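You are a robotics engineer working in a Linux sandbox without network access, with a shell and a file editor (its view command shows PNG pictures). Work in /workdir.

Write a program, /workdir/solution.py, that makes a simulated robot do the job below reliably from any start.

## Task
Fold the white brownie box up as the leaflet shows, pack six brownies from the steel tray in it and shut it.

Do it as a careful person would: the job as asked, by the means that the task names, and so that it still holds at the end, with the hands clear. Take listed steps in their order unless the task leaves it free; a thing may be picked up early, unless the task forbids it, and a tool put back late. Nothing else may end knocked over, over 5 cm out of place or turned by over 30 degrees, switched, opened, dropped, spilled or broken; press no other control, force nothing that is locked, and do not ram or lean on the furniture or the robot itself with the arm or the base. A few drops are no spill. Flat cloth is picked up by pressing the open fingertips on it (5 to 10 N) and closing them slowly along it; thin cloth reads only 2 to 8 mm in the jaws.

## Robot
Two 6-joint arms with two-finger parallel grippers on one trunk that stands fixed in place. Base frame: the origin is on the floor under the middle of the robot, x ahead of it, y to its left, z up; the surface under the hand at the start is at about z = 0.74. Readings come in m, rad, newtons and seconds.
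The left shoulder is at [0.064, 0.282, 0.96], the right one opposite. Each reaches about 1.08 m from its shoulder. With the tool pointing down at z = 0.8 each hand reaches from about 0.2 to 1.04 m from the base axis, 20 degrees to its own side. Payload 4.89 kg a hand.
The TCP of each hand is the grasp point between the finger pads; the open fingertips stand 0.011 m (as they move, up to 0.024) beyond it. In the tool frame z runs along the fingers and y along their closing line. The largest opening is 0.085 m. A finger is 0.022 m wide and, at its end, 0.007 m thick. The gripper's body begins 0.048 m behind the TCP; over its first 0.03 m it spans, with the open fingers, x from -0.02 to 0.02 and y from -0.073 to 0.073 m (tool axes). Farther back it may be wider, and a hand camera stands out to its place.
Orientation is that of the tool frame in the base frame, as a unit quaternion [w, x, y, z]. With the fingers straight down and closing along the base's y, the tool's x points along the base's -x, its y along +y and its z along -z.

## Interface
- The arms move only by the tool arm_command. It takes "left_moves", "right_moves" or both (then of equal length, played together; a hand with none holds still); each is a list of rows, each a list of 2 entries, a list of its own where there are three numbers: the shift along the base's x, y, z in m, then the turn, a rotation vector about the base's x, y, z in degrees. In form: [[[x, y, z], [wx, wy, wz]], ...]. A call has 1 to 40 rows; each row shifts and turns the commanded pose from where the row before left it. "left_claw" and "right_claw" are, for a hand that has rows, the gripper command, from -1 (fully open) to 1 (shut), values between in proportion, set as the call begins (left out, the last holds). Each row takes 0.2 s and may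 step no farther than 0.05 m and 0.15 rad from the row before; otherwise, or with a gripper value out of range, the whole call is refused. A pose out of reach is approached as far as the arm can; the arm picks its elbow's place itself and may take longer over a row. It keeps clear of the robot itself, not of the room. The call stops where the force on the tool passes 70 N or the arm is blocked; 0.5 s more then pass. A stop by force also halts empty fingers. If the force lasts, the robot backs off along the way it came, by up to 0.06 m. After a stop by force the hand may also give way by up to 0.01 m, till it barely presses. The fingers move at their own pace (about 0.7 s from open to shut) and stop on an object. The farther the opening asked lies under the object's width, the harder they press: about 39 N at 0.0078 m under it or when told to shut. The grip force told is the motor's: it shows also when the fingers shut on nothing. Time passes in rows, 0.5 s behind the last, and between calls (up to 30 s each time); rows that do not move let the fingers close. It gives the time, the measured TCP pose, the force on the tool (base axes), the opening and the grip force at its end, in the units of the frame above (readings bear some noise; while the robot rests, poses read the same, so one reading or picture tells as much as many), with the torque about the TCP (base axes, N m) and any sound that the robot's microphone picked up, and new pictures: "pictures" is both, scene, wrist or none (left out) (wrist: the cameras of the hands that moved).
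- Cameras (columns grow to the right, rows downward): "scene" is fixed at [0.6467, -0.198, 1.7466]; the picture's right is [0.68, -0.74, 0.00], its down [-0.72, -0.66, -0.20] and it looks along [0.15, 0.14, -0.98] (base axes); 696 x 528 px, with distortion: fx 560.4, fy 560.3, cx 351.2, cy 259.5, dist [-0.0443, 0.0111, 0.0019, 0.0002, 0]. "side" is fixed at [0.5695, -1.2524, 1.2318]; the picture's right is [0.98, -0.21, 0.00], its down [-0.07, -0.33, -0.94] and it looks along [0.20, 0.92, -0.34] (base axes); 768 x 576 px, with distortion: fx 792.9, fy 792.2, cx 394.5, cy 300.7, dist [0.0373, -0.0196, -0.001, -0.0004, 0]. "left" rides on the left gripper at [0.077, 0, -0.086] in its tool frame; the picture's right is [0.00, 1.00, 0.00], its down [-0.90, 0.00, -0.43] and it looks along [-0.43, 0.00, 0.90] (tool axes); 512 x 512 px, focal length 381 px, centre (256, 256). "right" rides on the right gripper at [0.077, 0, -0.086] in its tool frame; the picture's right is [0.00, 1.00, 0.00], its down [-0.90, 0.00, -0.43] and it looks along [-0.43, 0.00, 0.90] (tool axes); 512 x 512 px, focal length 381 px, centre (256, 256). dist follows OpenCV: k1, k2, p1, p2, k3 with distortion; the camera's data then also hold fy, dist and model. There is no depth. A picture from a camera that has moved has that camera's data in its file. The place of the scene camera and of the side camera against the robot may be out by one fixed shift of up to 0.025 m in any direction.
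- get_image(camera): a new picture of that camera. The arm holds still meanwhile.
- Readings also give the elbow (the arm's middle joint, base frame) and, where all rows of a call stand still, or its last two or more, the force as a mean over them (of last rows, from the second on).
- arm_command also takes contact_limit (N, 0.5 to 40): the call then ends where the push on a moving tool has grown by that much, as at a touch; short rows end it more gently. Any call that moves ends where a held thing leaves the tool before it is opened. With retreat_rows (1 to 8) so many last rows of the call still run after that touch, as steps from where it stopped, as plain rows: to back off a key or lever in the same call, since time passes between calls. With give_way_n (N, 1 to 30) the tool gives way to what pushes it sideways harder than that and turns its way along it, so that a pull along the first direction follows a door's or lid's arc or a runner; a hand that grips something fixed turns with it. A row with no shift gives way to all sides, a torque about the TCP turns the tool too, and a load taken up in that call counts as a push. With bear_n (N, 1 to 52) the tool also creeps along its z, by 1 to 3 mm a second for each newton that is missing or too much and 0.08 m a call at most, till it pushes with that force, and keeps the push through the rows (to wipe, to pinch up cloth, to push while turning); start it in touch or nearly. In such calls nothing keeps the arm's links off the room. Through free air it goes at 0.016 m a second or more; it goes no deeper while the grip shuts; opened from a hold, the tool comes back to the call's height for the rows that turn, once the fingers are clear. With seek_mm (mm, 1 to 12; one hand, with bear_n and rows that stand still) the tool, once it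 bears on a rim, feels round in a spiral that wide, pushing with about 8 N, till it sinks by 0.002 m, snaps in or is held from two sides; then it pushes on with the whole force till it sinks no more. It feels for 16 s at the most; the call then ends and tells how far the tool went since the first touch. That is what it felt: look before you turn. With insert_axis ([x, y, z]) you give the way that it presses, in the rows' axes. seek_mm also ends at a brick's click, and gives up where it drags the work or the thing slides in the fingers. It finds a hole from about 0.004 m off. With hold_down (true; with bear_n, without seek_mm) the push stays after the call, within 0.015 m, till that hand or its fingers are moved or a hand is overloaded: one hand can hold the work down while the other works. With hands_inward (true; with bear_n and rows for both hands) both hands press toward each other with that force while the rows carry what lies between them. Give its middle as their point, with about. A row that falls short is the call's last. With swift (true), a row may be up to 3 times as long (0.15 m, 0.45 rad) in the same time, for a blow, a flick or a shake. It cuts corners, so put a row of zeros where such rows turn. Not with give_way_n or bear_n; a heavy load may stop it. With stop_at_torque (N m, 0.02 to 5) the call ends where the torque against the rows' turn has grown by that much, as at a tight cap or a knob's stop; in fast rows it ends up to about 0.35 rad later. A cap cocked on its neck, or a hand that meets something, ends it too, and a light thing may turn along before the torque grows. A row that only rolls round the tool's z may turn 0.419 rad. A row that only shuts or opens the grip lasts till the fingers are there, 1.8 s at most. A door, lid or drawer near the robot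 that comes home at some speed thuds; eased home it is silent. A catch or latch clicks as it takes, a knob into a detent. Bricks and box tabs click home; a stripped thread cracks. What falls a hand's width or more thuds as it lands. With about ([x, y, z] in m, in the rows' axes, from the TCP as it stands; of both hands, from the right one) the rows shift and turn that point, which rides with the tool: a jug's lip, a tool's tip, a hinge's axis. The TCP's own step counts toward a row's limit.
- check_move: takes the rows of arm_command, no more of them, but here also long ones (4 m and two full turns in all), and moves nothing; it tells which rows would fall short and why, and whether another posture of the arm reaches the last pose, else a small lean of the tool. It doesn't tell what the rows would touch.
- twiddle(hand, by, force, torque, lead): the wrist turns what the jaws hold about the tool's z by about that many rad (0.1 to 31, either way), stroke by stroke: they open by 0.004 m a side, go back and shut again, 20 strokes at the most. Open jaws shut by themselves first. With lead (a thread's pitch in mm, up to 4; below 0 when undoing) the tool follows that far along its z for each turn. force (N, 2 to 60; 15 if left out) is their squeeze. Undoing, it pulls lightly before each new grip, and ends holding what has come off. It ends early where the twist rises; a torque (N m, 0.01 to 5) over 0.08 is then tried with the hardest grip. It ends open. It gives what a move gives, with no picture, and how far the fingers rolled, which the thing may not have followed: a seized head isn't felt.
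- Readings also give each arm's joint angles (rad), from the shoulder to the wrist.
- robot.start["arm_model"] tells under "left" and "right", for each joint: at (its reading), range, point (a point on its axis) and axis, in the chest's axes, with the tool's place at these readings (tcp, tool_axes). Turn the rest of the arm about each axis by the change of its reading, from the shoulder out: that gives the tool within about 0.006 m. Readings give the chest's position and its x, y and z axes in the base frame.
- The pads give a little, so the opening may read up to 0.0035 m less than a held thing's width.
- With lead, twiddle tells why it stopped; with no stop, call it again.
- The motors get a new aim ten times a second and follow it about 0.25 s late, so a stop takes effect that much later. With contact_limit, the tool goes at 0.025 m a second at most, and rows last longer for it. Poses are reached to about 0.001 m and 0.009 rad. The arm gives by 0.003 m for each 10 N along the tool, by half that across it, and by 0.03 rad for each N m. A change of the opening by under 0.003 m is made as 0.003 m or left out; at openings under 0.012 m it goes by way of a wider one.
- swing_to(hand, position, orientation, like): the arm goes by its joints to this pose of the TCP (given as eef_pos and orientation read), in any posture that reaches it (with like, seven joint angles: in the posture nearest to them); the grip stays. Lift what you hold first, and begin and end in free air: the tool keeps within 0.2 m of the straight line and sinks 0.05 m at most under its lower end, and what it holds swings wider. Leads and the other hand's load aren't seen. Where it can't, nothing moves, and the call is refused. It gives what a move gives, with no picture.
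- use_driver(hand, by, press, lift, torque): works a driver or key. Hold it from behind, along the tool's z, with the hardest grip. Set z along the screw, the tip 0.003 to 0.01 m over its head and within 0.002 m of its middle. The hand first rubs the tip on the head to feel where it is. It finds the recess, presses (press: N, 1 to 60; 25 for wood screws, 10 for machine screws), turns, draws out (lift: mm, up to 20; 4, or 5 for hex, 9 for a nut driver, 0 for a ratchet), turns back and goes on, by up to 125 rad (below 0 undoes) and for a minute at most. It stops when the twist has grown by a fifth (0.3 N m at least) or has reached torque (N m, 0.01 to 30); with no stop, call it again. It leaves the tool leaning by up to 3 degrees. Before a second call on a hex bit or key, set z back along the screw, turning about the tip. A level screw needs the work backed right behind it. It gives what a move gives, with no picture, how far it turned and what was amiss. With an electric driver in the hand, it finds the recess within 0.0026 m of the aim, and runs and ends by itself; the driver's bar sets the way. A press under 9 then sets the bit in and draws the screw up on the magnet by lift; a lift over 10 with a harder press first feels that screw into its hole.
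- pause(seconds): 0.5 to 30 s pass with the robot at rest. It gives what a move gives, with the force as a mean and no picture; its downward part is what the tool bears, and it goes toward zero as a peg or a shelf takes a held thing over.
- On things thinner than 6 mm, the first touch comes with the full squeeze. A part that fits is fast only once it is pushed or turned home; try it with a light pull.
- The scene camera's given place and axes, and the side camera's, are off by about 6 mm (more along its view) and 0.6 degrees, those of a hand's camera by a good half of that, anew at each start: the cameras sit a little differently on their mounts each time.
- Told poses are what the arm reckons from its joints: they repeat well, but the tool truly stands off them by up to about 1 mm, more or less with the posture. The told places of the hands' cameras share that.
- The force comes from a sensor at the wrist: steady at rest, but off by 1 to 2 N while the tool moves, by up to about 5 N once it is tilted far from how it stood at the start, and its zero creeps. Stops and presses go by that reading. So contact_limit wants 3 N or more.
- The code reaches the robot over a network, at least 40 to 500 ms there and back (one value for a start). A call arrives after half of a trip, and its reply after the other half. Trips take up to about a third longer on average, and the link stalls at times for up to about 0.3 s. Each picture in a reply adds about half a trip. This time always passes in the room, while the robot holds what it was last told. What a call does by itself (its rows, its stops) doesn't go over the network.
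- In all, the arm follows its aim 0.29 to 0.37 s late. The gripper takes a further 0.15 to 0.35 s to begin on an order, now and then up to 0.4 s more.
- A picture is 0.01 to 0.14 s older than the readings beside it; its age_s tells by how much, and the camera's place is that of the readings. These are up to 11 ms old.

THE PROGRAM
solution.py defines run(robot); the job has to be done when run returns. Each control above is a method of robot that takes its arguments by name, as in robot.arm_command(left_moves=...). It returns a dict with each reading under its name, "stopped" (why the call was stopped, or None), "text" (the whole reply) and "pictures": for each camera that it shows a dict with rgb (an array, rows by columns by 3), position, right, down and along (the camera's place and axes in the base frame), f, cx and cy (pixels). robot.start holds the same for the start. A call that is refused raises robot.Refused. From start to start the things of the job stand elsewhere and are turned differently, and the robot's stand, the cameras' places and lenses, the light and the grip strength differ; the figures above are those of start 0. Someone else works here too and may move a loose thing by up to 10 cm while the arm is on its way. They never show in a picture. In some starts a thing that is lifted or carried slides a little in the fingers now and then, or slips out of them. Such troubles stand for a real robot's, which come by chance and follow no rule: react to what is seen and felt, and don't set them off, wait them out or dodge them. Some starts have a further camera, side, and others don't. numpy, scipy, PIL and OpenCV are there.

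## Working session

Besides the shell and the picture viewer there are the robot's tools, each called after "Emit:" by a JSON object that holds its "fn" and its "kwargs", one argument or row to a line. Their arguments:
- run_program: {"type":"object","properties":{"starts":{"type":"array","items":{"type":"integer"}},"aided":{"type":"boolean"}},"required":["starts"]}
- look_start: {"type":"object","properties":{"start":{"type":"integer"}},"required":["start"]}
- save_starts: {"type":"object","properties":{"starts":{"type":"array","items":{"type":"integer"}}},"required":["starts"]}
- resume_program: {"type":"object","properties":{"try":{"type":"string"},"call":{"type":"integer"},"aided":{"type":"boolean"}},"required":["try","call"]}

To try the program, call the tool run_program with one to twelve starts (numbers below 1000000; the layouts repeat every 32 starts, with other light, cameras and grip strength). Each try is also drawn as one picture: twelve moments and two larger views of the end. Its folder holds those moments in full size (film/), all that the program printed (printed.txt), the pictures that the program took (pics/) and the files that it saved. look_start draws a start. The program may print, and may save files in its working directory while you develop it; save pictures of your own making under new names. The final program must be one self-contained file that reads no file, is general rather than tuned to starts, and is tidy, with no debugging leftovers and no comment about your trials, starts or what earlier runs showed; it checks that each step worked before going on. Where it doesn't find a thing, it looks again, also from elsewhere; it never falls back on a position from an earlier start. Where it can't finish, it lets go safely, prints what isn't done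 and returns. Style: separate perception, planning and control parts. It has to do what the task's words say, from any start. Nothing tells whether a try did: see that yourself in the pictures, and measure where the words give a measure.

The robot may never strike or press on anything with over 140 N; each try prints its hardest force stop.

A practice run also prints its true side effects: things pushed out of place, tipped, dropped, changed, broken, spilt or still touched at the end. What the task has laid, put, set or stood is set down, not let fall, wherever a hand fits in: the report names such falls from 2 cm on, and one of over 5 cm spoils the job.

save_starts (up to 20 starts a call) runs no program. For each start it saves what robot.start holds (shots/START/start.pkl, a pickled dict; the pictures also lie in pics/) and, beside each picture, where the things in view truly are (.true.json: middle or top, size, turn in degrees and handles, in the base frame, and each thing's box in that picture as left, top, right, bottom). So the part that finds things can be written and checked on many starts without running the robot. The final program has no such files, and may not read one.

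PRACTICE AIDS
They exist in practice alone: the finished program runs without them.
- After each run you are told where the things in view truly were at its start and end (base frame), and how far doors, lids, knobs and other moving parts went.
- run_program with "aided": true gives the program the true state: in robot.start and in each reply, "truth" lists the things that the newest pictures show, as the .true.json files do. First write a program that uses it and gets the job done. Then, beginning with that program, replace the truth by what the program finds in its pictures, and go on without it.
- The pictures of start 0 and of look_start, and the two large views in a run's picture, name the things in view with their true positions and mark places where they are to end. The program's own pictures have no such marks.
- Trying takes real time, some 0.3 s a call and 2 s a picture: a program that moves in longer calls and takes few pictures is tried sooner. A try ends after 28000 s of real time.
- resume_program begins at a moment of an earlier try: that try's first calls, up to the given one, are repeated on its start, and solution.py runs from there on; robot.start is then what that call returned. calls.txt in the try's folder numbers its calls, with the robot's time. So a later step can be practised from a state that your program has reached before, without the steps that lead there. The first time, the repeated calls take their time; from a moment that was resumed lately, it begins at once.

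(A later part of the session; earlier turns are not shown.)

Emit:
{"fn": "run_program", "kwargs": {
  "starts": [4000,4001,4002,4003,4005,4006,4007,4008,4009,4010,4011,640020]
}}

```text
start 4000: the program ran to its end; ended at 679 s after 359 calls; force stops 0; side effects: none; picture: runs/068_start4000/film.png
truly, at the start (base frame, m): white brownie box middle [0.817, -0.154, 0.741], turned -179.0 degrees; brownie middle [0.82, 0.176, 0.753], turned -90.0 degrees; white brownie box inside top [0.817, -0.155, 0.743], turned -179.0 degrees; brownie middle [0.888, 0.173, 0.753], turned -93.0 degrees; brownie middle [0.752, 0.18, 0.753], turned -96.0 degrees; brownie middle [0.817, 0.116, 0.753], turned -96.0 degrees; brownie middle [0.749, 0.12, 0.753], turned -93.0 degrees; brownie middle [0.885, 0.113, 0.753], turned -90.0 degrees; white brownie box right side middle [0.704, -0.155, 0.741], turned to 0.0 degrees (shut 90.0, open 0.0); steel tray middle [0.818, 0.146, 0.745], turned -93.0 degrees; white brownie box right back ear middle [0.705, -0.272, 0.741], turned to 0.0 degrees (shut 90.0, open 0.0); white brownie box right front ear middle [0.703, -0.037, 0.741], turned to -0.0 degrees (shut 90.0, open 0.0); white brownie box back wall middle [0.818, -0.272, 0.741], turned to -0.0 degrees (shut 90.0, open 0.0); white brownie box right lid wing middle [0.717, -0.389, 0.741], turned to 0.0 degrees (shut 90.0, open 0.0); white brownie box front wall middle [0.816, -0.035, 0.741], turned to -0.0 degrees (shut 90.0, open 0.0); white brownie box inner wall middle [0.816, 0.024, 0.741], turned to -0.0 degrees (shut 90.0, open 0.0)
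truly, at the end (base frame, m): white brownie box middle [0.698, -0.078, 0.741], turned -177.0 degrees; brownie middle [0.749, -0.108, 0.752], turned -87.0 degrees; white brownie box inside top [0.698, -0.08, 0.743], turned -177.0 degrees; brownie middle [0.745, -0.049, 0.752], turned -87.0 degrees; brownie middle [0.701, -0.11, 0.752], turned -86.0 degrees; brownie middle [0.698, -0.051, 0.752], turned -86.0 degrees; brownie middle [0.652, -0.112, 0.752], turned -87.0 degrees; brownie middle [0.647, -0.055, 0.752], turned -87.0 degrees; white brownie box lid middle [0.699, -0.085, 0.794], turned to 92.8 degrees (shut 90.0, open 0.0); white brownie box wall top middle [0.693, 0.01, 0.794], turned to 93.7 degrees (shut 90.0, open 0.0); steel tray middle [0.818, 0.146, 0.745], turned -93.0 degrees; white brownie box right lid wing middle [0.616, -0.087, 0.773], turned to 89.5 degrees (shut 90.0, open 0.0); white brownie box lid flap middle [0.694, 0.002, 0.771], turned to 87.0 degrees (shut 90.0, open 0.0); white brownie box right side middle [0.612, -0.083, 0.768], turned to 90.0 degrees (shut 90.0, open 0.0); white brownie box left lid wing middle [0.781, -0.077, 0.773], turned to 89.5 degrees (shut 90.0, open 0.0); white brownie box inner wall middle [0.694, 0.006, 0.768], turned to 85.5 degrees (shut 90.0, open 0.0)
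truly, parts that move: white brownie box right side turns from 90 (shut) to 0 (open) degrees: 0 at the start, 0 to 161.1 on the way, 90 at the end; white brownie box right back ear turns from 90 (shut) to 0 (open) degrees: 0 at the start, -78.8 to 149.8 on the way, 89.5 at the end; white brownie box right front ear turns from 90 (shut) to 0 (open) degrees: -0 at the start, -78.8 to 149.7 on the way, 89.6 at the end; white brownie box back wall turns from 90 (shut) to 0 (open) degrees: -0 at the start, -0.4 to 90.5 on the way, 87.6 at the end; white brownie box right lid wing turns from 90 (shut) to 0 (open) degrees: 0 at the start, 0 to 172 on the way, 89.5 at the end; white brownie box front wall turns from 90 (shut) to 0 (open) degrees: -0 at the start, -0 to 90.5 on the way, 89.5 at the end; white brownie box inner wall turns from 90 (shut) to 0 (open) degrees: -0 at the start, -0 to 108.8 on the way, 85.5 at the end; white brownie box lid turns from 90 (shut) to 0 (open) degrees: 0 at the start, -2.3 to 92.8 on the way, 92.8 at the end
The box is folded, packed with six brownies and shut.

start 4001: the program ran to its end; ended at 719 s after 367 calls; force stops 0; side effects: none; picture: runs/068_start4001/film.png
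truly, at the start (base frame, m): white brownie box middle [0.841, -0.052, 0.741], turned 156.0 degrees; brownie middle [0.82, 0.271, 0.753], turned -80.0 degrees; white brownie box inside top [0.84, -0.053, 0.743], turned 156.0 degrees; brownie middle [0.887, 0.279, 0.753], turned -83.0 degrees; brownie middle [0.894, 0.22, 0.753], turned -80.0 degrees; brownie middle [0.826, 0.212, 0.753], turned -86.0 degrees; brownie middle [0.752, 0.264, 0.753], turned -86.0 degrees; brownie middle [0.759, 0.204, 0.753], turned -83.0 degrees; white brownie box right lid wing middle [0.651, -0.223, 0.741], turned to 0.0 degrees (shut 90.0, open 0.0); white brownie box right back ear middle [0.69, -0.112, 0.741], turned to 0.0 degrees (shut 90.0, open 0.0); white brownie box lid middle [0.746, -0.262, 0.741], turned to 0.0 degrees (shut 90.0, open 0.0); white brownie box right side middle [0.738, -0.005, 0.741], turned to 0.0 degrees (shut 90.0, open 0.0); white brownie box back wall middle [0.792, -0.16, 0.741], turned to -0.0 degrees (shut 90.0, open 0.0); white brownie box lid flap middle [0.701, -0.361, 0.741], turned to 0.0 degrees (shut 90.0, open 0.0); white brownie box left lid wing middle [0.838, -0.308, 0.741], turned to 0.0 degrees (shut 90.0, open 0.0); white brownie box right front ear middle [0.786, 0.102, 0.741], turned to -0.0 degrees (shut 90.0, open 0.0)
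truly, at the end (base frame, m): white brownie box middle [0.747, 0.01, 0.741], turned -176.0 degrees; brownie middle [0.8, -0.017, 0.752], turned -86.0 degrees; white brownie box inside top [0.747, 0.009, 0.743], turned -176.0 degrees; brownie middle [0.795, 0.041, 0.752], turned -86.0 degrees; brownie middle [0.749, -0.022, 0.752], turned -86.0 degrees; brownie middle [0.745, 0.037, 0.752], turned -86.0 degrees; brownie middle [0.7, -0.025, 0.752], turned -86.0 degrees; brownie middle [0.695, 0.034, 0.752], turned -86.0 degrees; steel tray middle [0.823, 0.241, 0.745], turned -84.0 degrees; white brownie box lid middle [0.747, 0.003, 0.794], turned to 92.9 degrees (shut 90.0, open 0.0); white brownie box wall top middle [0.741, 0.099, 0.794], turned to 93.7 degrees (shut 90.0, open 0.0); white brownie box right lid wing middle [0.665, 0.001, 0.773], turned to 89.6 degrees (shut 90.0, open 0.0); white brownie box right side middle [0.661, 0.005, 0.768], turned to 90.4 degrees (shut 90.0, open 0.0); white brownie box lid flap middle [0.741, 0.09, 0.771], turned to 86.9 degrees (shut 90.0, open 0.0); white brownie box left lid wing middle [0.829, 0.012, 0.773], turned to 89.5 degrees (shut 90.0, open 0.0); white brownie box inner wall middle [0.741, 0.095, 0.768], turned to 85.5 degrees (shut 90.0, open 0.0)
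truly, parts that move: white brownie box right lid wing turns from 90 (shut) to 0 (open) degrees: 0 at the start, 0 to 172 on the way, 89.6 at the end; white brownie box right back ear turns from 90 (shut) to 0 (open) degrees: 0 at the start, -78.5 to 149.4 on the way, 89.5 at the end; white brownie box lid turns from 90 (shut) to 0 (open) degrees: 0 at the start, -2.4 to 92.9 on the way, 92.9 at the end; white brownie box right side turns from 90 (shut) to 0 (open) degrees: 0 at the start, 0 to 161 on the way, 90.4 at the end; white brownie box back wall turns from 90 (shut) to 0 (open) degrees: -0 at the start, -0.2 to 90.5 on the way, 87.6 at the end; white brownie box lid flap turns from 90 (shut) to 0 (open) degrees: 0 at the start, -1.5 to 98 on the way, 86.9 at the end; white brownie box left lid wing turns from 90 (shut) to 0 (open) degrees: 0 at the start, 0 to 172 on the way, 89.5 at the end; white brownie box right front ear turns from 90 (shut) to 0 (open) degrees: -0 at the start, -78.5 to 151.7 on the way, 89.6 at the end
The box is folded, packed with six brownies and shut.

start 4002: the program ran to its end; ended at 744 s after 401 calls; force stops 0; side effects: none; picture: runs/068_start4002/film.png
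truly, at the start (base frame, m): white brownie box middle [0.807, -0.14, 0.741], turned -173.0 degrees; brownie middle [0.815, 0.116, 0.753], turned -85.0 degrees; white brownie box inside top [0.807, -0.142, 0.743], turned -173.0 degrees; brownie middle [0.946, 0.187, 0.753], turned -85.0 degrees; brownie middle [0.81, 0.176, 0.753], turned -88.0 degrees; brownie middle [0.878, 0.182, 0.753], turned -82.0 degrees; brownie middle [0.883, 0.122, 0.753], turned -88.0 degrees; brownie middle [0.951, 0.128, 0.753], turned -82.0 degrees; white brownie box right side middle [0.695, -0.154, 0.741], turned to 0.0 degrees (shut 90.0, open 0.0); white brownie box right front ear middle [0.68, -0.038, 0.741], turned to -0.0 degrees (shut 90.0, open 0.0); white brownie box right back ear middle [0.71, -0.271, 0.741], turned to 0.0 degrees (shut 90.0, open 0.0); white brownie box front wall middle [0.792, -0.023, 0.741], turned to -0.0 degrees (shut 90.0, open 0.0); white brownie box back wall middle [0.822, -0.257, 0.741], turned to -0.0 degrees (shut 90.0, open 0.0); white brownie box wall top middle [0.789, 0.007, 0.741], turned to -0.0 degrees (shut 90.0, open 0.0); white brownie box right lid wing middle [0.735, -0.386, 0.741], turned to 0.0 degrees (shut 90.0, open 0.0); white brownie box inner wall middle [0.785, 0.036, 0.741], turned to -0.0 degrees (shut 90.0, open 0.0)
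truly, at the end (base frame, m): white brownie box middle [0.747, -0.076, 0.741], turned -177.0 degrees; brownie middle [0.801, -0.105, 0.752], turned -87.0 degrees; white brownie box inside top [0.747, -0.078, 0.743], turned -177.0 degrees; brownie middle [0.797, -0.047, 0.752], turned -86.0 degrees; brownie middle [0.752, -0.109, 0.752], turned -86.0 degrees; brownie middle [0.746, -0.05, 0.752], turned 3.0 degrees; brownie middle [0.703, -0.112, 0.752], turned -87.0 degrees; brownie middle [0.7, -0.053, 0.752], turned -87.0 degrees; white brownie box lid middle [0.748, -0.083, 0.795], turned to 92.3 degrees (shut 90.0, open 0.0); white brownie box wall top middle [0.743, 0.012, 0.794], turned to 93.8 degrees (shut 90.0, open 0.0); steel tray middle [0.88, 0.152, 0.745], turned -85.0 degrees; white brownie box right lid wing middle [0.665, -0.084, 0.774], turned to 89.5 degrees (shut 90.0, open 0.0); white brownie box lid flap middle [0.743, 0.004, 0.773], turned to 87.4 degrees (shut 90.0, open 0.0); white brownie box right side middle [0.661, -0.081, 0.768], turned to 90.0 degrees (shut 90.0, open 0.0); white brownie box left lid wing middle [0.83, -0.075, 0.774], turned to 89.2 degrees (shut 90.0, open 0.0); white brownie box inner wall middle [0.743, 0.008, 0.768], turned to 85.5 degrees (shut 90.0, open 0.0)
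truly, parts that move: white brownie box right side turns from 90 (shut) to 0 (open) degrees: 0 at the start, 0 to 160.9 on the way, 90 at the end; white brownie box right front ear turns from 90 (shut) to 0 (open) degrees: -0 at the start, -77.9 to 151.7 on the way, 89.6 at the end; white brownie box right back ear turns from 90 (shut) to 0 (open) degrees: 0 at the start, -77.9 to 150.8 on the way, 89.5 at the end; white brownie box front wall turns from 90 (shut) to 0 (open) degrees: -0 at the start, -0.5 to 90.5 on the way, 89.5 at the end; white brownie box back wall turns from 90 (shut) to 0 (open) degrees: -0 at the start, -0.5 to 90.5 on the way, 87.6 at the end; white brownie box wall top turns from 90 (shut) to 0 (open) degrees: -0 at the start, -0.1 to 98.1 on the way, 93.8 at the end; white brownie box right lid wing turns from 90 (shut) to 0 (open) degrees: 0 at the start, 0 to 172 on the way, 89.5 at the end; white brownie box inner wall turns from 90 (shut) to 0 (open) degrees: -0 at the start, -0 to 109 on the way, 85.5 at the end
The box is folded, packed with six brownies and shut.

start 4003: the program ran to its end; ended at 746 s after 364 calls; force stops 0; side effects: none; picture: runs/068_start4003/film.png
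truly, at the start (base frame, m): white brownie box middle [0.819, -0.061, 0.741], turned 172.0 degrees; brownie middle [0.91, 0.233, 0.753], turned -93.0 degrees; white brownie box inside top [0.818, -0.063, 0.743], turned 172.0 degrees; brownie middle [0.977, 0.226, 0.753], turned -96.0 degrees; brownie middle [0.842, 0.241, 0.753], turned -99.0 degrees; brownie middle [0.836, 0.181, 0.753], turned -96.0 degrees; brownie middle [0.903, 0.174, 0.753], turned -99.0 degrees; brownie middle [0.971, 0.166, 0.753], turned -93.0 degrees; white brownie box right back ear middle [0.691, -0.163, 0.741], turned to 0.0 degrees (shut 90.0, open 0.0); white brownie box right side middle [0.707, -0.046, 0.741], turned to -0.0 degrees (shut 90.0, open 0.0); white brownie box right lid wing middle [0.686, -0.28, 0.741], turned to 0.0 degrees (shut 90.0, open 0.0); white brownie box back wall middle [0.803, -0.179, 0.741], turned to -0.0 degrees (shut 90.0, open 0.0); white brownie box lid middle [0.788, -0.291, 0.741], turned to 0.0 degrees (shut 90.0, open 0.0); white brownie box right front ear middle [0.722, 0.07, 0.741], turned to -0.0 degrees (shut 90.0, open 0.0); white brownie box left back ear middle [0.915, -0.193, 0.741], turned to 0.0 degrees (shut 90.0, open 0.0); white brownie box front wall middle [0.834, 0.056, 0.741], turned to -0.0 degrees (shut 90.0, open 0.0)
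truly, at the end (base frame, m): white brownie box middle [0.794, -0.029, 0.741], turned -176.0 degrees; brownie middle [0.845, -0.056, 0.752], turned -86.0 degrees; white brownie box inside top [0.794, -0.03, 0.743], turned -176.0 degrees; brownie middle [0.841, 0.002, 0.752], turned -86.0 degrees; brownie middle [0.798, -0.061, 0.752], turned -86.0 degrees; brownie middle [0.793, -0.002, 0.752], turned -86.0 degrees; brownie middle [0.748, -0.064, 0.752], turned -86.0 degrees; brownie middle [0.744, -0.005, 0.752], turned -86.0 degrees; white brownie box lid middle [0.795, -0.036, 0.794], turned to 92.5 degrees (shut 90.0, open 0.0); steel tray middle [0.906, 0.203, 0.745], turned -96.0 degrees; white brownie box wall top middle [0.788, 0.06, 0.794], turned to 93.6 degrees (shut 90.0, open 0.0); white brownie box right lid wing middle [0.713, -0.038, 0.774], turned to 89.9 degrees (shut 90.0, open 0.0); white brownie box lid flap middle [0.789, 0.051, 0.772], turned to 87.2 degrees (shut 90.0, open 0.0); white brownie box right side middle [0.708, -0.035, 0.768], turned to 90.0 degrees (shut 90.0, open 0.0); white brownie box left lid wing middle [0.876, -0.027, 0.774], turned to 89.7 degrees (shut 90.0, open 0.0); white brownie box inner wall middle [0.788, 0.056, 0.768], turned to 85.6 degrees (shut 90.0, open 0.0)
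truly, parts that move: white brownie box right back ear turns from 90 (shut) to 0 (open) degrees: 0 at the start, -77.3 to 150.5 on the way, 89.5 at the end; white brownie box right side turns from 90 (shut) to 0 (open) degrees: -0 at the start, -0 to 160.7 on the way, 90 at the end; white brownie box right lid wing turns from 90 (shut) to 0 (open) degrees: 0 at the start, 0 to 172 on the way, 89.9 at the end; white brownie box back wall turns from 90 (shut) to 0 (open) degrees: -0 at the start, -0.5 to 90.5 on the way, 87.6 at the end; white brownie box lid turns from 90 (shut) to 0 (open) degrees: 0 at the start, -2.4 to 92.5 on the way, 92.5 at the end; white brownie box right front ear turns from 90 (shut) to 0 (open) degrees: -0 at the start, -77.3 to 150.1 on the way, 89.6 at the end; white brownie box left back ear turns from 90 (shut) to 0 (open) degrees: 0 at the start, -78.4 to 150.2 on the way, 89.5 at the end; white brownie box front wall turns from 90 (shut) to 0 (open) degrees: -0 at the start, -0.2 to 90.5 on the way, 89.5 at the end
The box is folded, packed with six brownies and shut.

start 4005: the program ran to its end; ended at 845 s after 413 calls; force stops 0; side effects: none; picture: runs/068_start4005/film.png
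truly, at the start (base frame, m): white brownie box middle [0.764, -0.193, 0.741], turned 173.0 degrees; brownie middle [0.682, 0.191, 0.753], turned -97.0 degrees; white brownie box inside top [0.763, -0.195, 0.743], turned 173.0 degrees; brownie middle [0.75, 0.186, 0.753], turned -91.0 degrees; brownie middle [0.745, 0.126, 0.753], turned -97.0 degrees; brownie middle [0.813, 0.121, 0.753], turned -91.0 degrees; brownie middle [0.677, 0.131, 0.753], turned -94.0 degrees; brownie middle [0.817, 0.181, 0.753], turned -94.0 degrees; white brownie box right side middle [0.651, -0.18, 0.741], turned to 0.0 degrees (shut 90.0, open 0.0); white brownie box right back ear middle [0.638, -0.297, 0.741], turned to 0.0 degrees (shut 90.0, open 0.0); steel tray middle [0.747, 0.156, 0.745], turned -94.0 degrees; white brownie box right front ear middle [0.665, -0.063, 0.741], turned to -0.0 degrees (shut 90.0, open 0.0); white brownie box right lid wing middle [0.634, -0.414, 0.741], turned to 0.0 degrees (shut 90.0, open 0.0); white brownie box back wall middle [0.75, -0.311, 0.741], turned to -0.0 degrees (shut 90.0, open 0.0); white brownie box lid middle [0.737, -0.423, 0.741], turned to 0.0 degrees (shut 90.0, open 0.0); white brownie box front wall middle [0.778, -0.076, 0.741], turned to -0.0 degrees (shut 90.0, open 0.0)
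truly, at the end (base frame, m): white brownie box middle [0.698, -0.067, 0.742], turned -178.0 degrees; brownie middle [0.75, -0.096, 0.753], turned -87.0 degrees; white brownie box inside top [0.698, -0.069, 0.743], turned -178.0 degrees; brownie middle [0.747, -0.037, 0.753], turned -87.0 degrees; brownie middle [0.7, -0.097, 0.753], turned -87.0 degrees; brownie middle [0.698, -0.039, 0.753], turned -88.0 degrees; brownie middle [0.651, -0.1, 0.753], turned -88.0 degrees; brownie middle [0.649, -0.041, 0.753], turned -88.0 degrees; steel tray middle [0.747, 0.156, 0.745], turned -94.0 degrees; white brownie box lid middle [0.698, -0.078, 0.816], turned to 79.4 degrees (shut 90.0, open 0.0); white brownie box lid flap middle [0.695, 0.011, 0.816], turned to 89.7 degrees (shut 90.0, open 0.0); white brownie box right lid wing middle [0.616, -0.073, 0.796], turned to 89.7 degrees (shut 90.0, open 0.0); white brownie box wall top middle [0.695, 0.021, 0.794], turned to 95.0 degrees (shut 90.0, open 0.0); white brownie box left lid wing middle [0.78, -0.067, 0.796], turned to 89.7 degrees (shut 90.0, open 0.0); white brownie box front wall middle [0.695, 0.025, 0.768], turned to 89.5 degrees (shut 90.0, open 0.0); white brownie box inner wall middle [0.695, 0.017, 0.768], turned to 84.2 degrees (shut 90.0, open 0.0)
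truly, parts that move: white brownie box right side turns from 90 (shut) to 0 (open) degrees: 0 at the start, 0 to 160.9 on the way, 90 at the end; white brownie box right back ear turns from 90 (shut) to 0 (open) degrees: 0 at the start, -77.9 to 150.3 on the way, 89.4 at the end; white brownie box right front ear turns from 90 (shut) to 0 (open) degrees: -0 at the start, -78 to 149.8 on the way, 89.6 at the end; white brownie box right lid wing turns from 90 (shut) to 0 (open) degrees: 0 at the start, 0 to 172 on the way, 89.7 at the end; white brownie box back wall turns from 90 (shut) to 0 (open) degrees: -0 at the start, -0.3 to 90.5 on the way, 86.4 at the end; white brownie box lid turns from 90 (shut) to 0 (open) degrees: 0 at the start, -2.4 to 79.5 on the way, 79.4 at the end; white brownie box front wall turns from 90 (shut) to 0 (open) degrees: -0 at the start, -0 to 90.5 on the way, 89.5 at the end; white brownie box left back ear turns from 90 (shut) to 0 (open) degrees: 0 at the start, -78.2 to 149.6 on the way, 89.4 at the end
Stopped: the lid does not stay shut.
Not done: shut the lid.

start 4006: the program ran to its end; ended at 744 s after 357 calls; force stops 0; side effects: none; picture: runs/068_start4006/film.png
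truly, at the start (base frame, m): white brownie box middle [0.776, -0.094, 0.741], turned -165.0 degrees; brownie middle [0.71, 0.207, 0.753], turned -81.0 degrees; white brownie box inside top [0.777, -0.096, 0.743], turned -165.0 degrees; brownie middle [0.778, 0.218, 0.753], turned -84.0 degrees; brownie middle [0.768, 0.277, 0.753], turned -78.0 degrees; brownie middle [0.701, 0.266, 0.753], turned -84.0 degrees; brownie middle [0.845, 0.23, 0.753], turned -78.0 degrees; brownie middle [0.835, 0.289, 0.753], turned -81.0 degrees; white brownie box right front ear middle [0.637, -0.01, 0.741], turned to -0.0 degrees (shut 90.0, open 0.0); white brownie box right side middle [0.667, -0.124, 0.741], turned to 0.0 degrees (shut 90.0, open 0.0); white brownie box front wall middle [0.745, 0.02, 0.741], turned to -0.0 degrees (shut 90.0, open 0.0); steel tray middle [0.773, 0.248, 0.745], turned -81.0 degrees; white brownie box wall top middle [0.738, 0.049, 0.741], turned to -0.0 degrees (shut 90.0, open 0.0); white brownie box right back ear middle [0.698, -0.237, 0.741], turned to 0.0 degrees (shut 90.0, open 0.0); white brownie box inner wall middle [0.73, 0.077, 0.741], turned to -0.0 degrees (shut 90.0, open 0.0); white brownie box back wall middle [0.807, -0.208, 0.741], turned to -0.0 degrees (shut 90.0, open 0.0)
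truly, at the end (base frame, m): white brownie box middle [0.698, 0.012, 0.741], turned -178.0 degrees; brownie middle [0.75, -0.019, 0.752], turned -88.0 degrees; white brownie box inside top [0.698, 0.011, 0.743], turned -178.0 degrees; brownie middle [0.748, 0.041, 0.752], turned -87.0 degrees; brownie middle [0.701, -0.02, 0.752], turned -88.0 degrees; brownie middle [0.697, 0.038, 0.752], turned 2.0 degrees; brownie middle [0.653, -0.022, 0.752], turned -88.0 degrees; brownie middle [0.65, 0.037, 0.752], turned -88.0 degrees; steel tray middle [0.773, 0.248, 0.745], turned -81.0 degrees; white brownie box lid middle [0.698, 0.005, 0.794], turned to 92.8 degrees (shut 90.0, open 0.0); white brownie box wall top middle [0.694, 0.101, 0.794], turned to 93.7 degrees (shut 90.0, open 0.0); white brownie box right lid wing middle [0.616, 0.005, 0.773], turned to 90.4 degrees (shut 90.0, open 0.0); white brownie box right side middle [0.611, 0.009, 0.768], turned to 90.0 degrees (shut 90.0, open 0.0); white brownie box lid flap middle [0.695, 0.092, 0.771], turned to 87.0 degrees (shut 90.0, open 0.0); white brownie box left lid wing middle [0.78, 0.012, 0.773], turned to 90.2 degrees (shut 90.0, open 0.0); white brownie box inner wall middle [0.695, 0.097, 0.768], turned to 85.5 degrees (shut 90.0, open 0.0)
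truly, parts that move: white brownie box right front ear turns from 90 (shut) to 0 (open) degrees: -0 at the start, -78.8 to 152.2 on the way, 89.6 at the end; white brownie box right side turns from 90 (shut) to 0 (open) degrees: 0 at the start, 0 to 161.1 on the way, 90 at the end; white brownie box front wall turns from 90 (shut) to 0 (open) degrees: -0 at the start, -0.1 to 90.5 on the way, 89.5 at the end; white brownie box wall top turns from 90 (shut) to 0 (open) degrees: -0 at the start, -0.1 to 98.2 on the way, 93.7 at the end; white brownie box right back ear turns from 90 (shut) to 0 (open) degrees: 0 at the start, -78.7 to 150.1 on the way, 89.5 at the end; white brownie box inner wall turns from 90 (shut) to 0 (open) degrees: -0 at the start, -0 to 109.6 on the way, 85.5 at the end; white brownie box back wall turns from 90 (shut) to 0 (open) degrees: -0 at the start, -0.3 to 90.5 on the way, 87.6 at the end; white brownie box right lid wing turns from 90 (shut) to 0 (open) degrees: 0 at the start, 0 to 172 on the way, 90.4 at the end
The box is folded, packed with six brownies and shut.

start 4007: the program ran to its end; ended at 840 s after 392 calls; force stops 0; side effects: none; picture: runs/068_start4007/film.png
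truly, at the start (base frame, m): white brownie box middle [0.775, -0.081, 0.741], turned -161.0 degrees; brownie middle [0.87, 0.184, 0.753], turned -83.0 degrees; white brownie box inside top [0.776, -0.083, 0.743], turned -161.0 degrees; brownie middle [0.802, 0.179, 0.753], turned -89.0 degrees; brownie middle [0.73, 0.234, 0.753], turned -89.0 degrees; brownie middle [0.798, 0.239, 0.753], turned -83.0 degrees; brownie middle [0.866, 0.244, 0.753], turned -86.0 degrees; brownie middle [0.734, 0.174, 0.753], turned -86.0 degrees; white brownie box right side middle [0.668, -0.118, 0.741], turned to 0.0 degrees (shut 90.0, open 0.0); steel tray middle [0.8, 0.209, 0.745], turned -86.0 degrees; white brownie box right front ear middle [0.63, -0.007, 0.741], turned to -0.0 degrees (shut 90.0, open 0.0); white brownie box right back ear middle [0.706, -0.229, 0.741], turned to 0.0 degrees (shut 90.0, open 0.0); white brownie box front wall middle [0.737, 0.031, 0.741], turned to -0.0 degrees (shut 90.0, open 0.0); white brownie box wall top middle [0.727, 0.059, 0.741], turned to -0.0 degrees (shut 90.0, open 0.0); white brownie box inner wall middle [0.718, 0.087, 0.741], turned to -0.0 degrees (shut 90.0, open 0.0); white brownie box back wall middle [0.814, -0.193, 0.741], turned to -0.0 degrees (shut 90.0, open 0.0)
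truly, at the end (base frame, m): white brownie box middle [0.701, -0.015, 0.741], turned -178.0 degrees; brownie middle [0.753, -0.045, 0.752], turned -88.0 degrees; white brownie box inside top [0.701, -0.017, 0.743], turned -178.0 degrees; brownie middle [0.752, 0.015, 0.752], turned -88.0 degrees; brownie middle [0.704, -0.046, 0.752], turned 2.0 degrees; brownie middle [0.702, 0.013, 0.752], turned -88.0 degrees; brownie middle [0.655, -0.047, 0.752], turned -89.0 degrees; brownie middle [0.655, 0.012, 0.752], turned -88.0 degrees; white brownie box lid middle [0.701, -0.022, 0.794], turned to 92.5 degrees (shut 90.0, open 0.0); steel tray middle [0.8, 0.209, 0.745], turned -86.0 degrees; white brownie box wall top middle [0.698, 0.074, 0.794], turned to 93.7 degrees (shut 90.0, open 0.0); white brownie box right lid wing middle [0.619, -0.021, 0.774], turned to 90.8 degrees (shut 90.0, open 0.0); white brownie box lid flap middle [0.698, 0.065, 0.772], turned to 87.2 degrees (shut 90.0, open 0.0); white brownie box right side middle [0.614, -0.017, 0.768], turned to 90.0 degrees (shut 90.0, open 0.0); white brownie box left lid wing middle [0.782, -0.016, 0.774], turned to 90.7 degrees (shut 90.0, open 0.0); white brownie box inner wall middle [0.698, 0.07, 0.768], turned to 85.5 degrees (shut 90.0, open 0.0)
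truly, parts that move: white brownie box right side turns from 90 (shut) to 0 (open) degrees: 0 at the start, 0 to 160.9 on the way, 90 at the end; white brownie box right front ear turns from 90 (shut) to 0 (open) degrees: -0 at the start, -78 to 150.9 on the way, 89.6 at the end; white brownie box right back ear turns from 90 (shut) to 0 (open) degrees: 0 at the start, -77.9 to 150.8 on the way, 89.5 at the end; white brownie box front wall turns from 90 (shut) to 0 (open) degrees: -0 at the start, -0.4 to 90.5 on the way, 89.5 at the end; white brownie box wall top turns from 90 (shut) to 0 (open) degrees: -0 at the start, -0.1 to 98.2 on the way, 93.7 at the end; white brownie box inner wall turns from 90 (shut) to 0 (open) degrees: -0 at the start, -0 to 109.5 on the way, 85.5 at the end; white brownie box back wall turns from 90 (shut) to 0 (open) degrees: -0 at the start, -0.4 to 90.5 on the way, 87.6 at the end; white brownie box right lid wing turns from 90 (shut) to 0 (open) degrees: 0 at the start, 0 to 172 on the way, 90.8 at the end
The box is folded, packed with six brownies and shut.

start 4008: the program ran to its end; ended at 731 s after 367 calls; force stops 0; side effects: none; picture: runs/068_start4008/film.png
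truly, at the start (base frame, m): white brownie box middle [0.774, -0.285, 0.741], turned -156.0 degrees; brownie middle [0.768, 0.06, 0.753], turned 167.0 degrees; white brownie box inside top [0.774, -0.287, 0.743], turned -156.0 degrees; brownie middle [0.692, 0.011, 0.753], turned 167.0 degrees; brownie middle [0.75, -0.006, 0.753], turned 164.0 degrees; brownie middle [0.728, 0.142, 0.753], turned 164.0 degrees; brownie middle [0.786, 0.125, 0.753], turned 161.0 degrees; brownie middle [0.71, 0.076, 0.753], turned 161.0 degrees; white brownie box right front ear middle [0.623, -0.223, 0.741], turned to -0.0 degrees (shut 90.0, open 0.0); steel tray middle [0.739, 0.068, 0.745], turned 164.0 degrees; white brownie box right side middle [0.67, -0.33, 0.741], turned to -0.0 degrees (shut 90.0, open 0.0); white brownie box front wall middle [0.726, -0.177, 0.741], turned to -0.0 degrees (shut 90.0, open 0.0); white brownie box right back ear middle [0.717, -0.438, 0.741], turned to 0.0 degrees (shut 90.0, open 0.0); white brownie box wall top middle [0.714, -0.149, 0.741], turned to -0.0 degrees (shut 90.0, open 0.0); white brownie box inner wall middle [0.703, -0.122, 0.741], turned to -0.0 degrees (shut 90.0, open 0.0); white brownie box back wall middle [0.821, -0.394, 0.741], turned to -0.0 degrees (shut 90.0, open 0.0)
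truly, at the end (base frame, m): white brownie box middle [0.698, -0.208, 0.741], turned -176.0 degrees; brownie middle [0.751, -0.238, 0.752], turned -176.0 degrees; white brownie box inside top [0.698, -0.21, 0.743], turned -176.0 degrees; brownie middle [0.747, -0.178, 0.752], turned -176.0 degrees; brownie middle [0.701, -0.241, 0.752], turned -176.0 degrees; brownie middle [0.698, -0.181, 0.752], turned -176.0 degrees; brownie middle [0.652, -0.244, 0.752], turned -176.0 degrees; brownie middle [0.651, -0.185, 0.752], turned -176.0 degrees; steel tray middle [0.739, 0.068, 0.745], turned 164.0 degrees; white brownie box lid middle [0.698, -0.216, 0.794], turned to 92.8 degrees (shut 90.0, open 0.0); white brownie box wall top middle [0.692, -0.12, 0.794], turned to 93.7 degrees (shut 90.0, open 0.0); white brownie box right lid wing middle [0.616, -0.217, 0.773], turned to 90.0 degrees (shut 90.0, open 0.0); white brownie box right side middle [0.611, -0.214, 0.768], turned to 90.4 degrees (shut 90.0, open 0.0); white brownie box lid flap middle [0.693, -0.128, 0.771], turned to 86.9 degrees (shut 90.0, open 0.0); white brownie box left lid wing middle [0.78, -0.207, 0.773], turned to 89.9 degrees (shut 90.0, open 0.0); white brownie box inner wall middle [0.692, -0.124, 0.768], turned to 85.5 degrees (shut 90.0, open 0.0)
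truly, parts that move: white brownie box right front ear turns from 90 (shut) to 0 (open) degrees: -0 at the start, -78.4 to 150.5 on the way, 89.6 at the end; white brownie box right side turns from 90 (shut) to 0 (open) degrees: -0 at the start, -0 to 161 on the way, 90.4 at the end; white brownie box front wall turns from 90 (shut) to 0 (open) degrees: -0 at the start, -0 to 90.6 on the way, 89.5 at the end; white brownie box right back ear turns from 90 (shut) to 0 (open) degrees: 0 at the start, -78.4 to 149.5 on the way, 89.5 at the end; white brownie box wall top turns from 90 (shut) to 0 (open) degrees: -0 at the start, -0.1 to 98.2 on the way, 93.7 at the end; white brownie box inner wall turns from 90 (shut) to 0 (open) degrees: -0 at the start, -0 to 109.2 on the way, 85.5 at the end; white brownie box back wall turns from 90 (shut) to 0 (open) degrees: -0 at the start, -0.2 to 90.5 on the way, 87.6 at the end; white brownie box right lid wing turns from 90 (shut) to 0 (open) degrees: 0 at the start, 0 to 172 on the way, 90 at the end
The box is folded, packed with six brownies and shut.

start 4009: the program ran to its end; ended at 812 s after 406 calls; force stops 0; side effects: none; picture: runs/068_start4009/film.png
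truly, at the start (base frame, m): white brownie box middle [0.776, -0.175, 0.741], turned -171.0 degrees; brownie middle [0.883, 0.107, 0.753], turned -70.0 degrees; white brownie box inside top [0.776, -0.176, 0.743], turned -171.0 degrees; brownie middle [0.818, 0.087, 0.753], turned -76.0 degrees; brownie middle [0.753, 0.068, 0.753], turned -73.0 degrees; brownie middle [0.736, 0.125, 0.753], turned -76.0 degrees; brownie middle [0.866, 0.164, 0.753], turned -73.0 degrees; brownie middle [0.801, 0.145, 0.753], turned -70.0 degrees; white brownie box right side middle [0.664, -0.193, 0.741], turned to -0.0 degrees (shut 90.0, open 0.0); white brownie box right front ear middle [0.646, -0.076, 0.741], turned to -0.0 degrees (shut 90.0, open 0.0); white brownie box right back ear middle [0.683, -0.309, 0.741], turned to 0.0 degrees (shut 90.0, open 0.0); white brownie box front wall middle [0.757, -0.058, 0.741], turned to -0.0 degrees (shut 90.0, open 0.0); white brownie box wall top middle [0.753, -0.028, 0.741], turned to -0.0 degrees (shut 90.0, open 0.0); white brownie box back wall middle [0.795, -0.291, 0.741], turned to -0.0 degrees (shut 90.0, open 0.0); white brownie box inner wall middle [0.748, 0.001, 0.741], turned to -0.0 degrees (shut 90.0, open 0.0); white brownie box right lid wing middle [0.712, -0.423, 0.741], turned to 0.0 degrees (shut 90.0, open 0.0)
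truly, at the end (base frame, m): white brownie box middle [0.697, -0.136, 0.741], turned -177.0 degrees; brownie middle [0.75, -0.165, 0.752], turned -87.0 degrees; white brownie box inside top [0.697, -0.138, 0.743], turned -177.0 degrees; brownie middle [0.747, -0.106, 0.752], turned 4.0 degrees; brownie middle [0.7, -0.168, 0.752], turned -87.0 degrees; brownie middle [0.697, -0.109, 0.752], turned -87.0 degrees; brownie middle [0.65, -0.171, 0.752], turned -87.0 degrees; brownie middle [0.649, -0.111, 0.752], turned -87.0 degrees; white brownie box lid middle [0.697, -0.143, 0.795], turned to 92.3 degrees (shut 90.0, open 0.0); steel tray middle [0.809, 0.116, 0.745], turned -73.0 degrees; white brownie box wall top middle [0.692, -0.048, 0.794], turned to 94.4 degrees (shut 90.0, open 0.0); white brownie box right lid wing middle [0.615, -0.144, 0.774], turned to 90.0 degrees (shut 90.0, open 0.0); white brownie box lid flap middle [0.692, -0.056, 0.773], turned to 87.3 degrees (shut 90.0, open 0.0); white brownie box right side middle [0.61, -0.141, 0.768], turned to 89.8 degrees (shut 90.0, open 0.0); white brownie box left lid wing middle [0.779, -0.135, 0.774], turned to 90.1 degrees (shut 90.0, open 0.0); white brownie box inner wall middle [0.692, -0.051, 0.768], turned to 84.8 degrees (shut 90.0, open 0.0)
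truly, parts that move: white brownie box right side turns from 90 (shut) to 0 (open) degrees: -0 at the start, -0 to 161.1 on the way, 89.8 at the end; white brownie box right front ear turns from 90 (shut) to 0 (open) degrees: -0 at the start, -78.8 to 150.6 on the way, 89.6 at the end; white brownie box right back ear turns from 90 (shut) to 0 (open) degrees: 0 at the start, -78.7 to 146.6 on the way, 89.5 at the end; white brownie box front wall turns from 90 (shut) to 0 (open) degrees: -0 at the start, -1.5 to 90.5 on the way, 89.5 at the end; white brownie box wall top turns from 90 (shut) to 0 (open) degrees: -0 at the start, -0.1 to 98.1 on the way, 94.4 at the end; white brownie box back wall turns from 90 (shut) to 0 (open) degrees: -0 at the start, -0.4 to 90.5 on the way, 87.6 at the end; white brownie box inner wall turns from 90 (shut) to 0 (open) degrees: -0 at the start, -0 to 109.3 on the way, 84.8 at the end; white brownie box right lid wing turns from 90 (shut) to 0 (open) degrees: 0 at the start, 0 to 172 on the way, 90 at the end
The box is folded, packed with six brownies and shut.

start 4010: the program ran to its end; ended at 728 s after 358 calls; force stops 0; side effects: none; picture: runs/068_start4010/film.png
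truly, at the start (base frame, m): white brownie box middle [0.742, -0.234, 0.741], turned -169.0 degrees; brownie middle [0.736, 0.14, 0.753], turned -96.0 degrees; white brownie box inside top [0.742, -0.236, 0.743], turned -169.0 degrees; brownie middle [0.872, 0.132, 0.753], turned -93.0 degrees; brownie middle [0.733, 0.08, 0.753], turned -93.0 degrees; brownie middle [0.801, 0.076, 0.753], turned -96.0 degrees; brownie middle [0.804, 0.136, 0.753], turned -90.0 degrees; brownie middle [0.869, 0.072, 0.753], turned -90.0 degrees; white brownie box right side middle [0.63, -0.256, 0.741], turned to 0.0 degrees (shut 90.0, open 0.0); white brownie box right front ear middle [0.608, -0.14, 0.741], turned to -0.0 degrees (shut 90.0, open 0.0); white brownie box right back ear middle [0.653, -0.371, 0.741], turned to 0.0 degrees (shut 90.0, open 0.0); white brownie box front wall middle [0.719, -0.118, 0.741], turned to -0.0 degrees (shut 90.0, open 0.0); white brownie box wall top middle [0.713, -0.089, 0.741], turned to -0.0 degrees (shut 90.0, open 0.0); white brownie box back wall middle [0.764, -0.35, 0.741], turned to -0.0 degrees (shut 90.0, open 0.0); white brownie box inner wall middle [0.708, -0.06, 0.741], turned to -0.0 degrees (shut 90.0, open 0.0); white brownie box left side middle [0.853, -0.213, 0.741], turned to 0.0 degrees (shut 90.0, open 0.0)
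truly, at the end (base frame, m): white brownie box middle [0.696, -0.119, 0.741], turned -178.0 degrees; brownie middle [0.746, -0.148, 0.752], turned -88.0 degrees; white brownie box inside top [0.696, -0.121, 0.743], turned -178.0 degrees; brownie middle [0.745, -0.091, 0.752], turned -88.0 degrees; brownie middle [0.698, -0.151, 0.752], turned -88.0 degrees; brownie middle [0.694, -0.093, 0.752], turned -88.0 degrees; brownie middle [0.649, -0.152, 0.752], turned -88.0 degrees; brownie middle [0.647, -0.095, 0.752], turned -88.0 degrees; white brownie box lid middle [0.696, -0.126, 0.794], turned to 92.9 degrees (shut 90.0, open 0.0); steel tray middle [0.802, 0.106, 0.745], turned -93.0 degrees; white brownie box wall top middle [0.693, -0.031, 0.794], turned to 93.7 degrees (shut 90.0, open 0.0); white brownie box right lid wing middle [0.614, -0.125, 0.773], turned to 89.9 degrees (shut 90.0, open 0.0); white brownie box right side middle [0.609, -0.122, 0.768], turned to 90.2 degrees (shut 90.0, open 0.0); white brownie box lid flap middle [0.693, -0.039, 0.771], turned to 86.8 degrees (shut 90.0, open 0.0); white brownie box left lid wing middle [0.778, -0.12, 0.773], turned to 89.8 degrees (shut 90.0, open 0.0); white brownie box inner wall middle [0.693, -0.034, 0.768], turned to 85.5 degrees (shut 90.0, open 0.0)
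truly, parts that move: white brownie box right side turns from 90 (shut) to 0 (open) degrees: 0 at the start, 0 to 160.8 on the way, 90.2 at the end; white brownie box right front ear turns from 90 (shut) to 0 (open) degrees: -0 at the start, -77.9 to 150.5 on the way, 89.6 at the end; white brownie box right back ear turns from 90 (shut) to 0 (open) degrees: 0 at the start, -77.8 to 148.7 on the way, 89.5 at the end; white brownie box front wall turns from 90 (shut) to 0 (open) degrees: -0 at the start, -0.1 to 90.5 on the way, 89.5 at the end; white brownie box wall top turns from 90 (shut) to 0 (open) degrees: -0 at the start, -0.1 to 98.3 on the way, 93.7 at the end; white brownie box back wall turns from 90 (shut) to 0 (open) degrees: -0 at the start, -0.5 to 90.5 on the way, 87.6 at the end; white brownie box inner wall turns from 90 (shut) to 0 (open) degrees: -0 at the start, -0 to 109.2 on the way, 85.5 at the end; white brownie box left side turns from 90 (shut) to 0 (open) degrees: 0 at the start, 0 to 161.1 on the way, 90 at the end
The box is folded, packed with six brownies and shut.

start 4011: the program ran to its end; ended at 694 s after 353 calls; force stops 0; side effects: none; picture: runs/068_start4011/film.png
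truly, at the start (base frame, m): white brownie box middle [0.831, -0.16, 0.741], turned 163.0 degrees; brownie middle [0.785, 0.171, 0.753], turned -82.0 degrees; white brownie box inside top [0.831, -0.162, 0.743], turned 163.0 degrees; brownie middle [0.858, 0.117, 0.753], turned -82.0 degrees; brownie middle [0.853, 0.177, 0.753], turned -85.0 degrees; brownie middle [0.79, 0.111, 0.753], turned -88.0 degrees; brownie middle [0.717, 0.165, 0.753], turned -88.0 degrees; brownie middle [0.723, 0.105, 0.753], turned -85.0 degrees; white brownie box right side middle [0.723, -0.127, 0.741], turned to 0.0 degrees (shut 90.0, open 0.0); white brownie box right back ear middle [0.689, -0.24, 0.741], turned to 0.0 degrees (shut 90.0, open 0.0); white brownie box right front ear middle [0.757, -0.015, 0.741], turned to -0.0 degrees (shut 90.0, open 0.0); white brownie box back wall middle [0.797, -0.273, 0.741], turned to -0.0 degrees (shut 90.0, open 0.0); white brownie box right lid wing middle [0.665, -0.355, 0.741], turned to 0.0 degrees (shut 90.0, open 0.0); steel tray middle [0.788, 0.141, 0.745], turned -85.0 degrees; white brownie box front wall middle [0.866, -0.047, 0.741], turned to -0.0 degrees (shut 90.0, open 0.0); white brownie box lid middle [0.765, -0.381, 0.741], turned to 0.0 degrees (shut 90.0, open 0.0)
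truly, at the end (base frame, m): white brownie box middle [0.749, -0.089, 0.741], turned -178.0 degrees; brownie middle [0.8, -0.118, 0.752], turned -88.0 degrees; white brownie box inside top [0.749, -0.091, 0.743], turned -178.0 degrees; brownie middle [0.798, -0.06, 0.752], turned -88.0 degrees; brownie middle [0.751, -0.121, 0.752], turned -88.0 degrees; brownie middle [0.748, -0.062, 0.752], turned -88.0 degrees; brownie middle [0.702, -0.123, 0.752], turned -88.0 degrees; brownie middle [0.7, -0.064, 0.752], turned -88.0 degrees; steel tray middle [0.788, 0.141, 0.745], turned -85.0 degrees; white brownie box lid middle [0.749, -0.096, 0.794], turned to 92.5 degrees (shut 90.0, open 0.0); white brownie box wall top middle [0.746, -0.001, 0.794], turned to 93.7 degrees (shut 90.0, open 0.0); white brownie box right lid wing middle [0.667, -0.096, 0.774], turned to 89.8 degrees (shut 90.0, open 0.0); white brownie box lid flap middle [0.746, -0.009, 0.772], turned to 87.2 degrees (shut 90.0, open 0.0); white brownie box right side middle [0.662, -0.092, 0.768], turned to 90.3 degrees (shut 90.0, open 0.0); white brownie box left lid wing middle [0.831, -0.09, 0.774], turned to 89.6 degrees (shut 90.0, open 0.0); white brownie box inner wall middle [0.746, -0.005, 0.768], turned to 85.5 degrees (shut 90.0, open 0.0)
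truly, parts that move: white brownie box right side turns from 90 (shut) to 0 (open) degrees: 0 at the start, 0 to 161 on the way, 90.3 at the end; white brownie box right back ear turns from 90 (shut) to 0 (open) degrees: 0 at the start, -78.3 to 149.4 on the way, 89.5 at the end; white brownie box right front ear turns from 90 (shut) to 0 (open) degrees: -0 at the start, -78.4 to 151.2 on the way, 89.6 at the end; white brownie box back wall turns from 90 (shut) to 0 (open) degrees: -0 at the start, -0.5 to 90.5 on the way, 87.6 at the end; white brownie box right lid wing turns from 90 (shut) to 0 (open) degrees: 0 at the start, 0 to 172 on the way, 89.8 at the end; white brownie box front wall turns from 90 (shut) to 0 (open) degrees: -0 at the start, -0 to 90.5 on the way, 89.5 at the end; white brownie box lid turns from 90 (shut) to 0 (open) degrees: 0 at the start, -2.4 to 92.5 on the way, 92.5 at the end; white brownie box left back ear turns from 90 (shut) to 0 (open) degrees: 0 at the start, -78.7 to 150.8 on the way, 89.5 at the end
The box is folded, packed with six brownies and shut.

start 640020: the program ran to its end; ended at 797 s after 354 calls; force stops 0; side effects: none; picture: runs/068_start640020/film.png
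truly, at the start (base frame, m): white brownie box middle [0.83, -0.157, 0.741], turned -164.0 degrees; brownie middle [0.716, 0.186, 0.753], turned 88.0 degrees; white brownie box inside top [0.831, -0.159, 0.743], turned -164.0 degrees; brownie middle [0.787, 0.243, 0.753], turned 85.0 degrees; brownie middle [0.784, 0.183, 0.753], turned 91.0 degrees; brownie middle [0.852, 0.18, 0.753], turned 85.0 degrees; brownie middle [0.719, 0.246, 0.753], turned 91.0 degrees; brownie middle [0.855, 0.24, 0.753], turned 88.0 degrees; white brownie box right front ear middle [0.69, -0.075, 0.741], turned to -0.0 degrees (shut 90.0, open 0.0); white brownie box right side middle [0.721, -0.188, 0.741], turned to 0.0 degrees (shut 90.0, open 0.0); white brownie box right back ear middle [0.753, -0.301, 0.741], turned to 0.0 degrees (shut 90.0, open 0.0); steel tray middle [0.785, 0.213, 0.745], turned 88.0 degrees; white brownie box front wall middle [0.798, -0.043, 0.741], turned to -0.0 degrees (shut 90.0, open 0.0); white brownie box wall top middle [0.79, -0.015, 0.741], turned to -0.0 degrees (shut 90.0, open 0.0); white brownie box inner wall middle [0.782, 0.014, 0.741], turned to -0.0 degrees (shut 90.0, open 0.0); white brownie box back wall middle [0.862, -0.271, 0.741], turned to -0.0 degrees (shut 90.0, open 0.0)
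truly, at the end (base frame, m): white brownie box middle [0.698, -0.011, 0.741], turned -178.0 degrees; brownie middle [0.753, -0.041, 0.752], turned 93.0 degrees; white brownie box inside top [0.698, -0.012, 0.743], turned -178.0 degrees; brownie middle [0.749, 0.018, 0.752], turned 92.0 degrees; brownie middle [0.703, -0.043, 0.752], turned 92.0 degrees; brownie middle [0.701, 0.015, 0.752], turned 92.0 degrees; brownie middle [0.654, -0.045, 0.752], turned 92.0 degrees; brownie middle [0.651, 0.014, 0.752], turned 92.0 degrees; steel tray middle [0.785, 0.213, 0.745], turned 88.0 degrees; white brownie box lid middle [0.698, -0.018, 0.794], turned to 92.5 degrees (shut 90.0, open 0.0); white brownie box wall top middle [0.695, 0.078, 0.794], turned to 93.7 degrees (shut 90.0, open 0.0); white brownie box right lid wing middle [0.616, -0.017, 0.774], turned to 90.7 degrees (shut 90.0, open 0.0); white brownie box lid flap middle [0.695, 0.069, 0.772], turned to 87.2 degrees (shut 90.0, open 0.0); white brownie box right side middle [0.612, -0.014, 0.768], turned to 90.2 degrees (shut 90.0, open 0.0); white brownie box left lid wing middle [0.78, -0.012, 0.774], turned to 90.7 degrees (shut 90.0, open 0.0); white brownie box inner wall middle [0.695, 0.074, 0.768], turned to 85.5 degrees (shut 90.0, open 0.0)
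truly, parts that move: white brownie box right front ear turns from 90 (shut) to 0 (open) degrees: -0 at the start, -78.2 to 153.4 on the way, 89.6 at the end; white brownie box right side turns from 90 (shut) to 0 (open) degrees: 0 at the start, 0 to 160.9 on the way, 90.2 at the end; white brownie box right back ear turns from 90 (shut) to 0 (open) degrees: 0 at the start, -78.2 to 148.9 on the way, 89.5 at the end; white brownie box front wall turns from 90 (shut) to 0 (open) degrees: -0 at the start, -2.5 to 90.5 on the way, 89.5 at the end; white brownie box wall top turns from 90 (shut) to 0 (open) degrees: -0 at the start, -0.1 to 98.3 on the way, 93.7 at the end; white brownie box inner wall turns from 90 (shut) to 0 (open) degrees: -0 at the start, -0 to 109.2 on the way, 85.5 at the end; white brownie box back wall turns from 90 (shut) to 0 (open) degrees: -0 at the start, -0.7 to 90.5 on the way, 87.6 at the end; white brownie box right lid wing turns from 90 (shut) to 0 (open) degrees: 0 at the start, 0 to 172 on the way, 90.7 at the end
The box is folded, packed with six brownies and shut.
```

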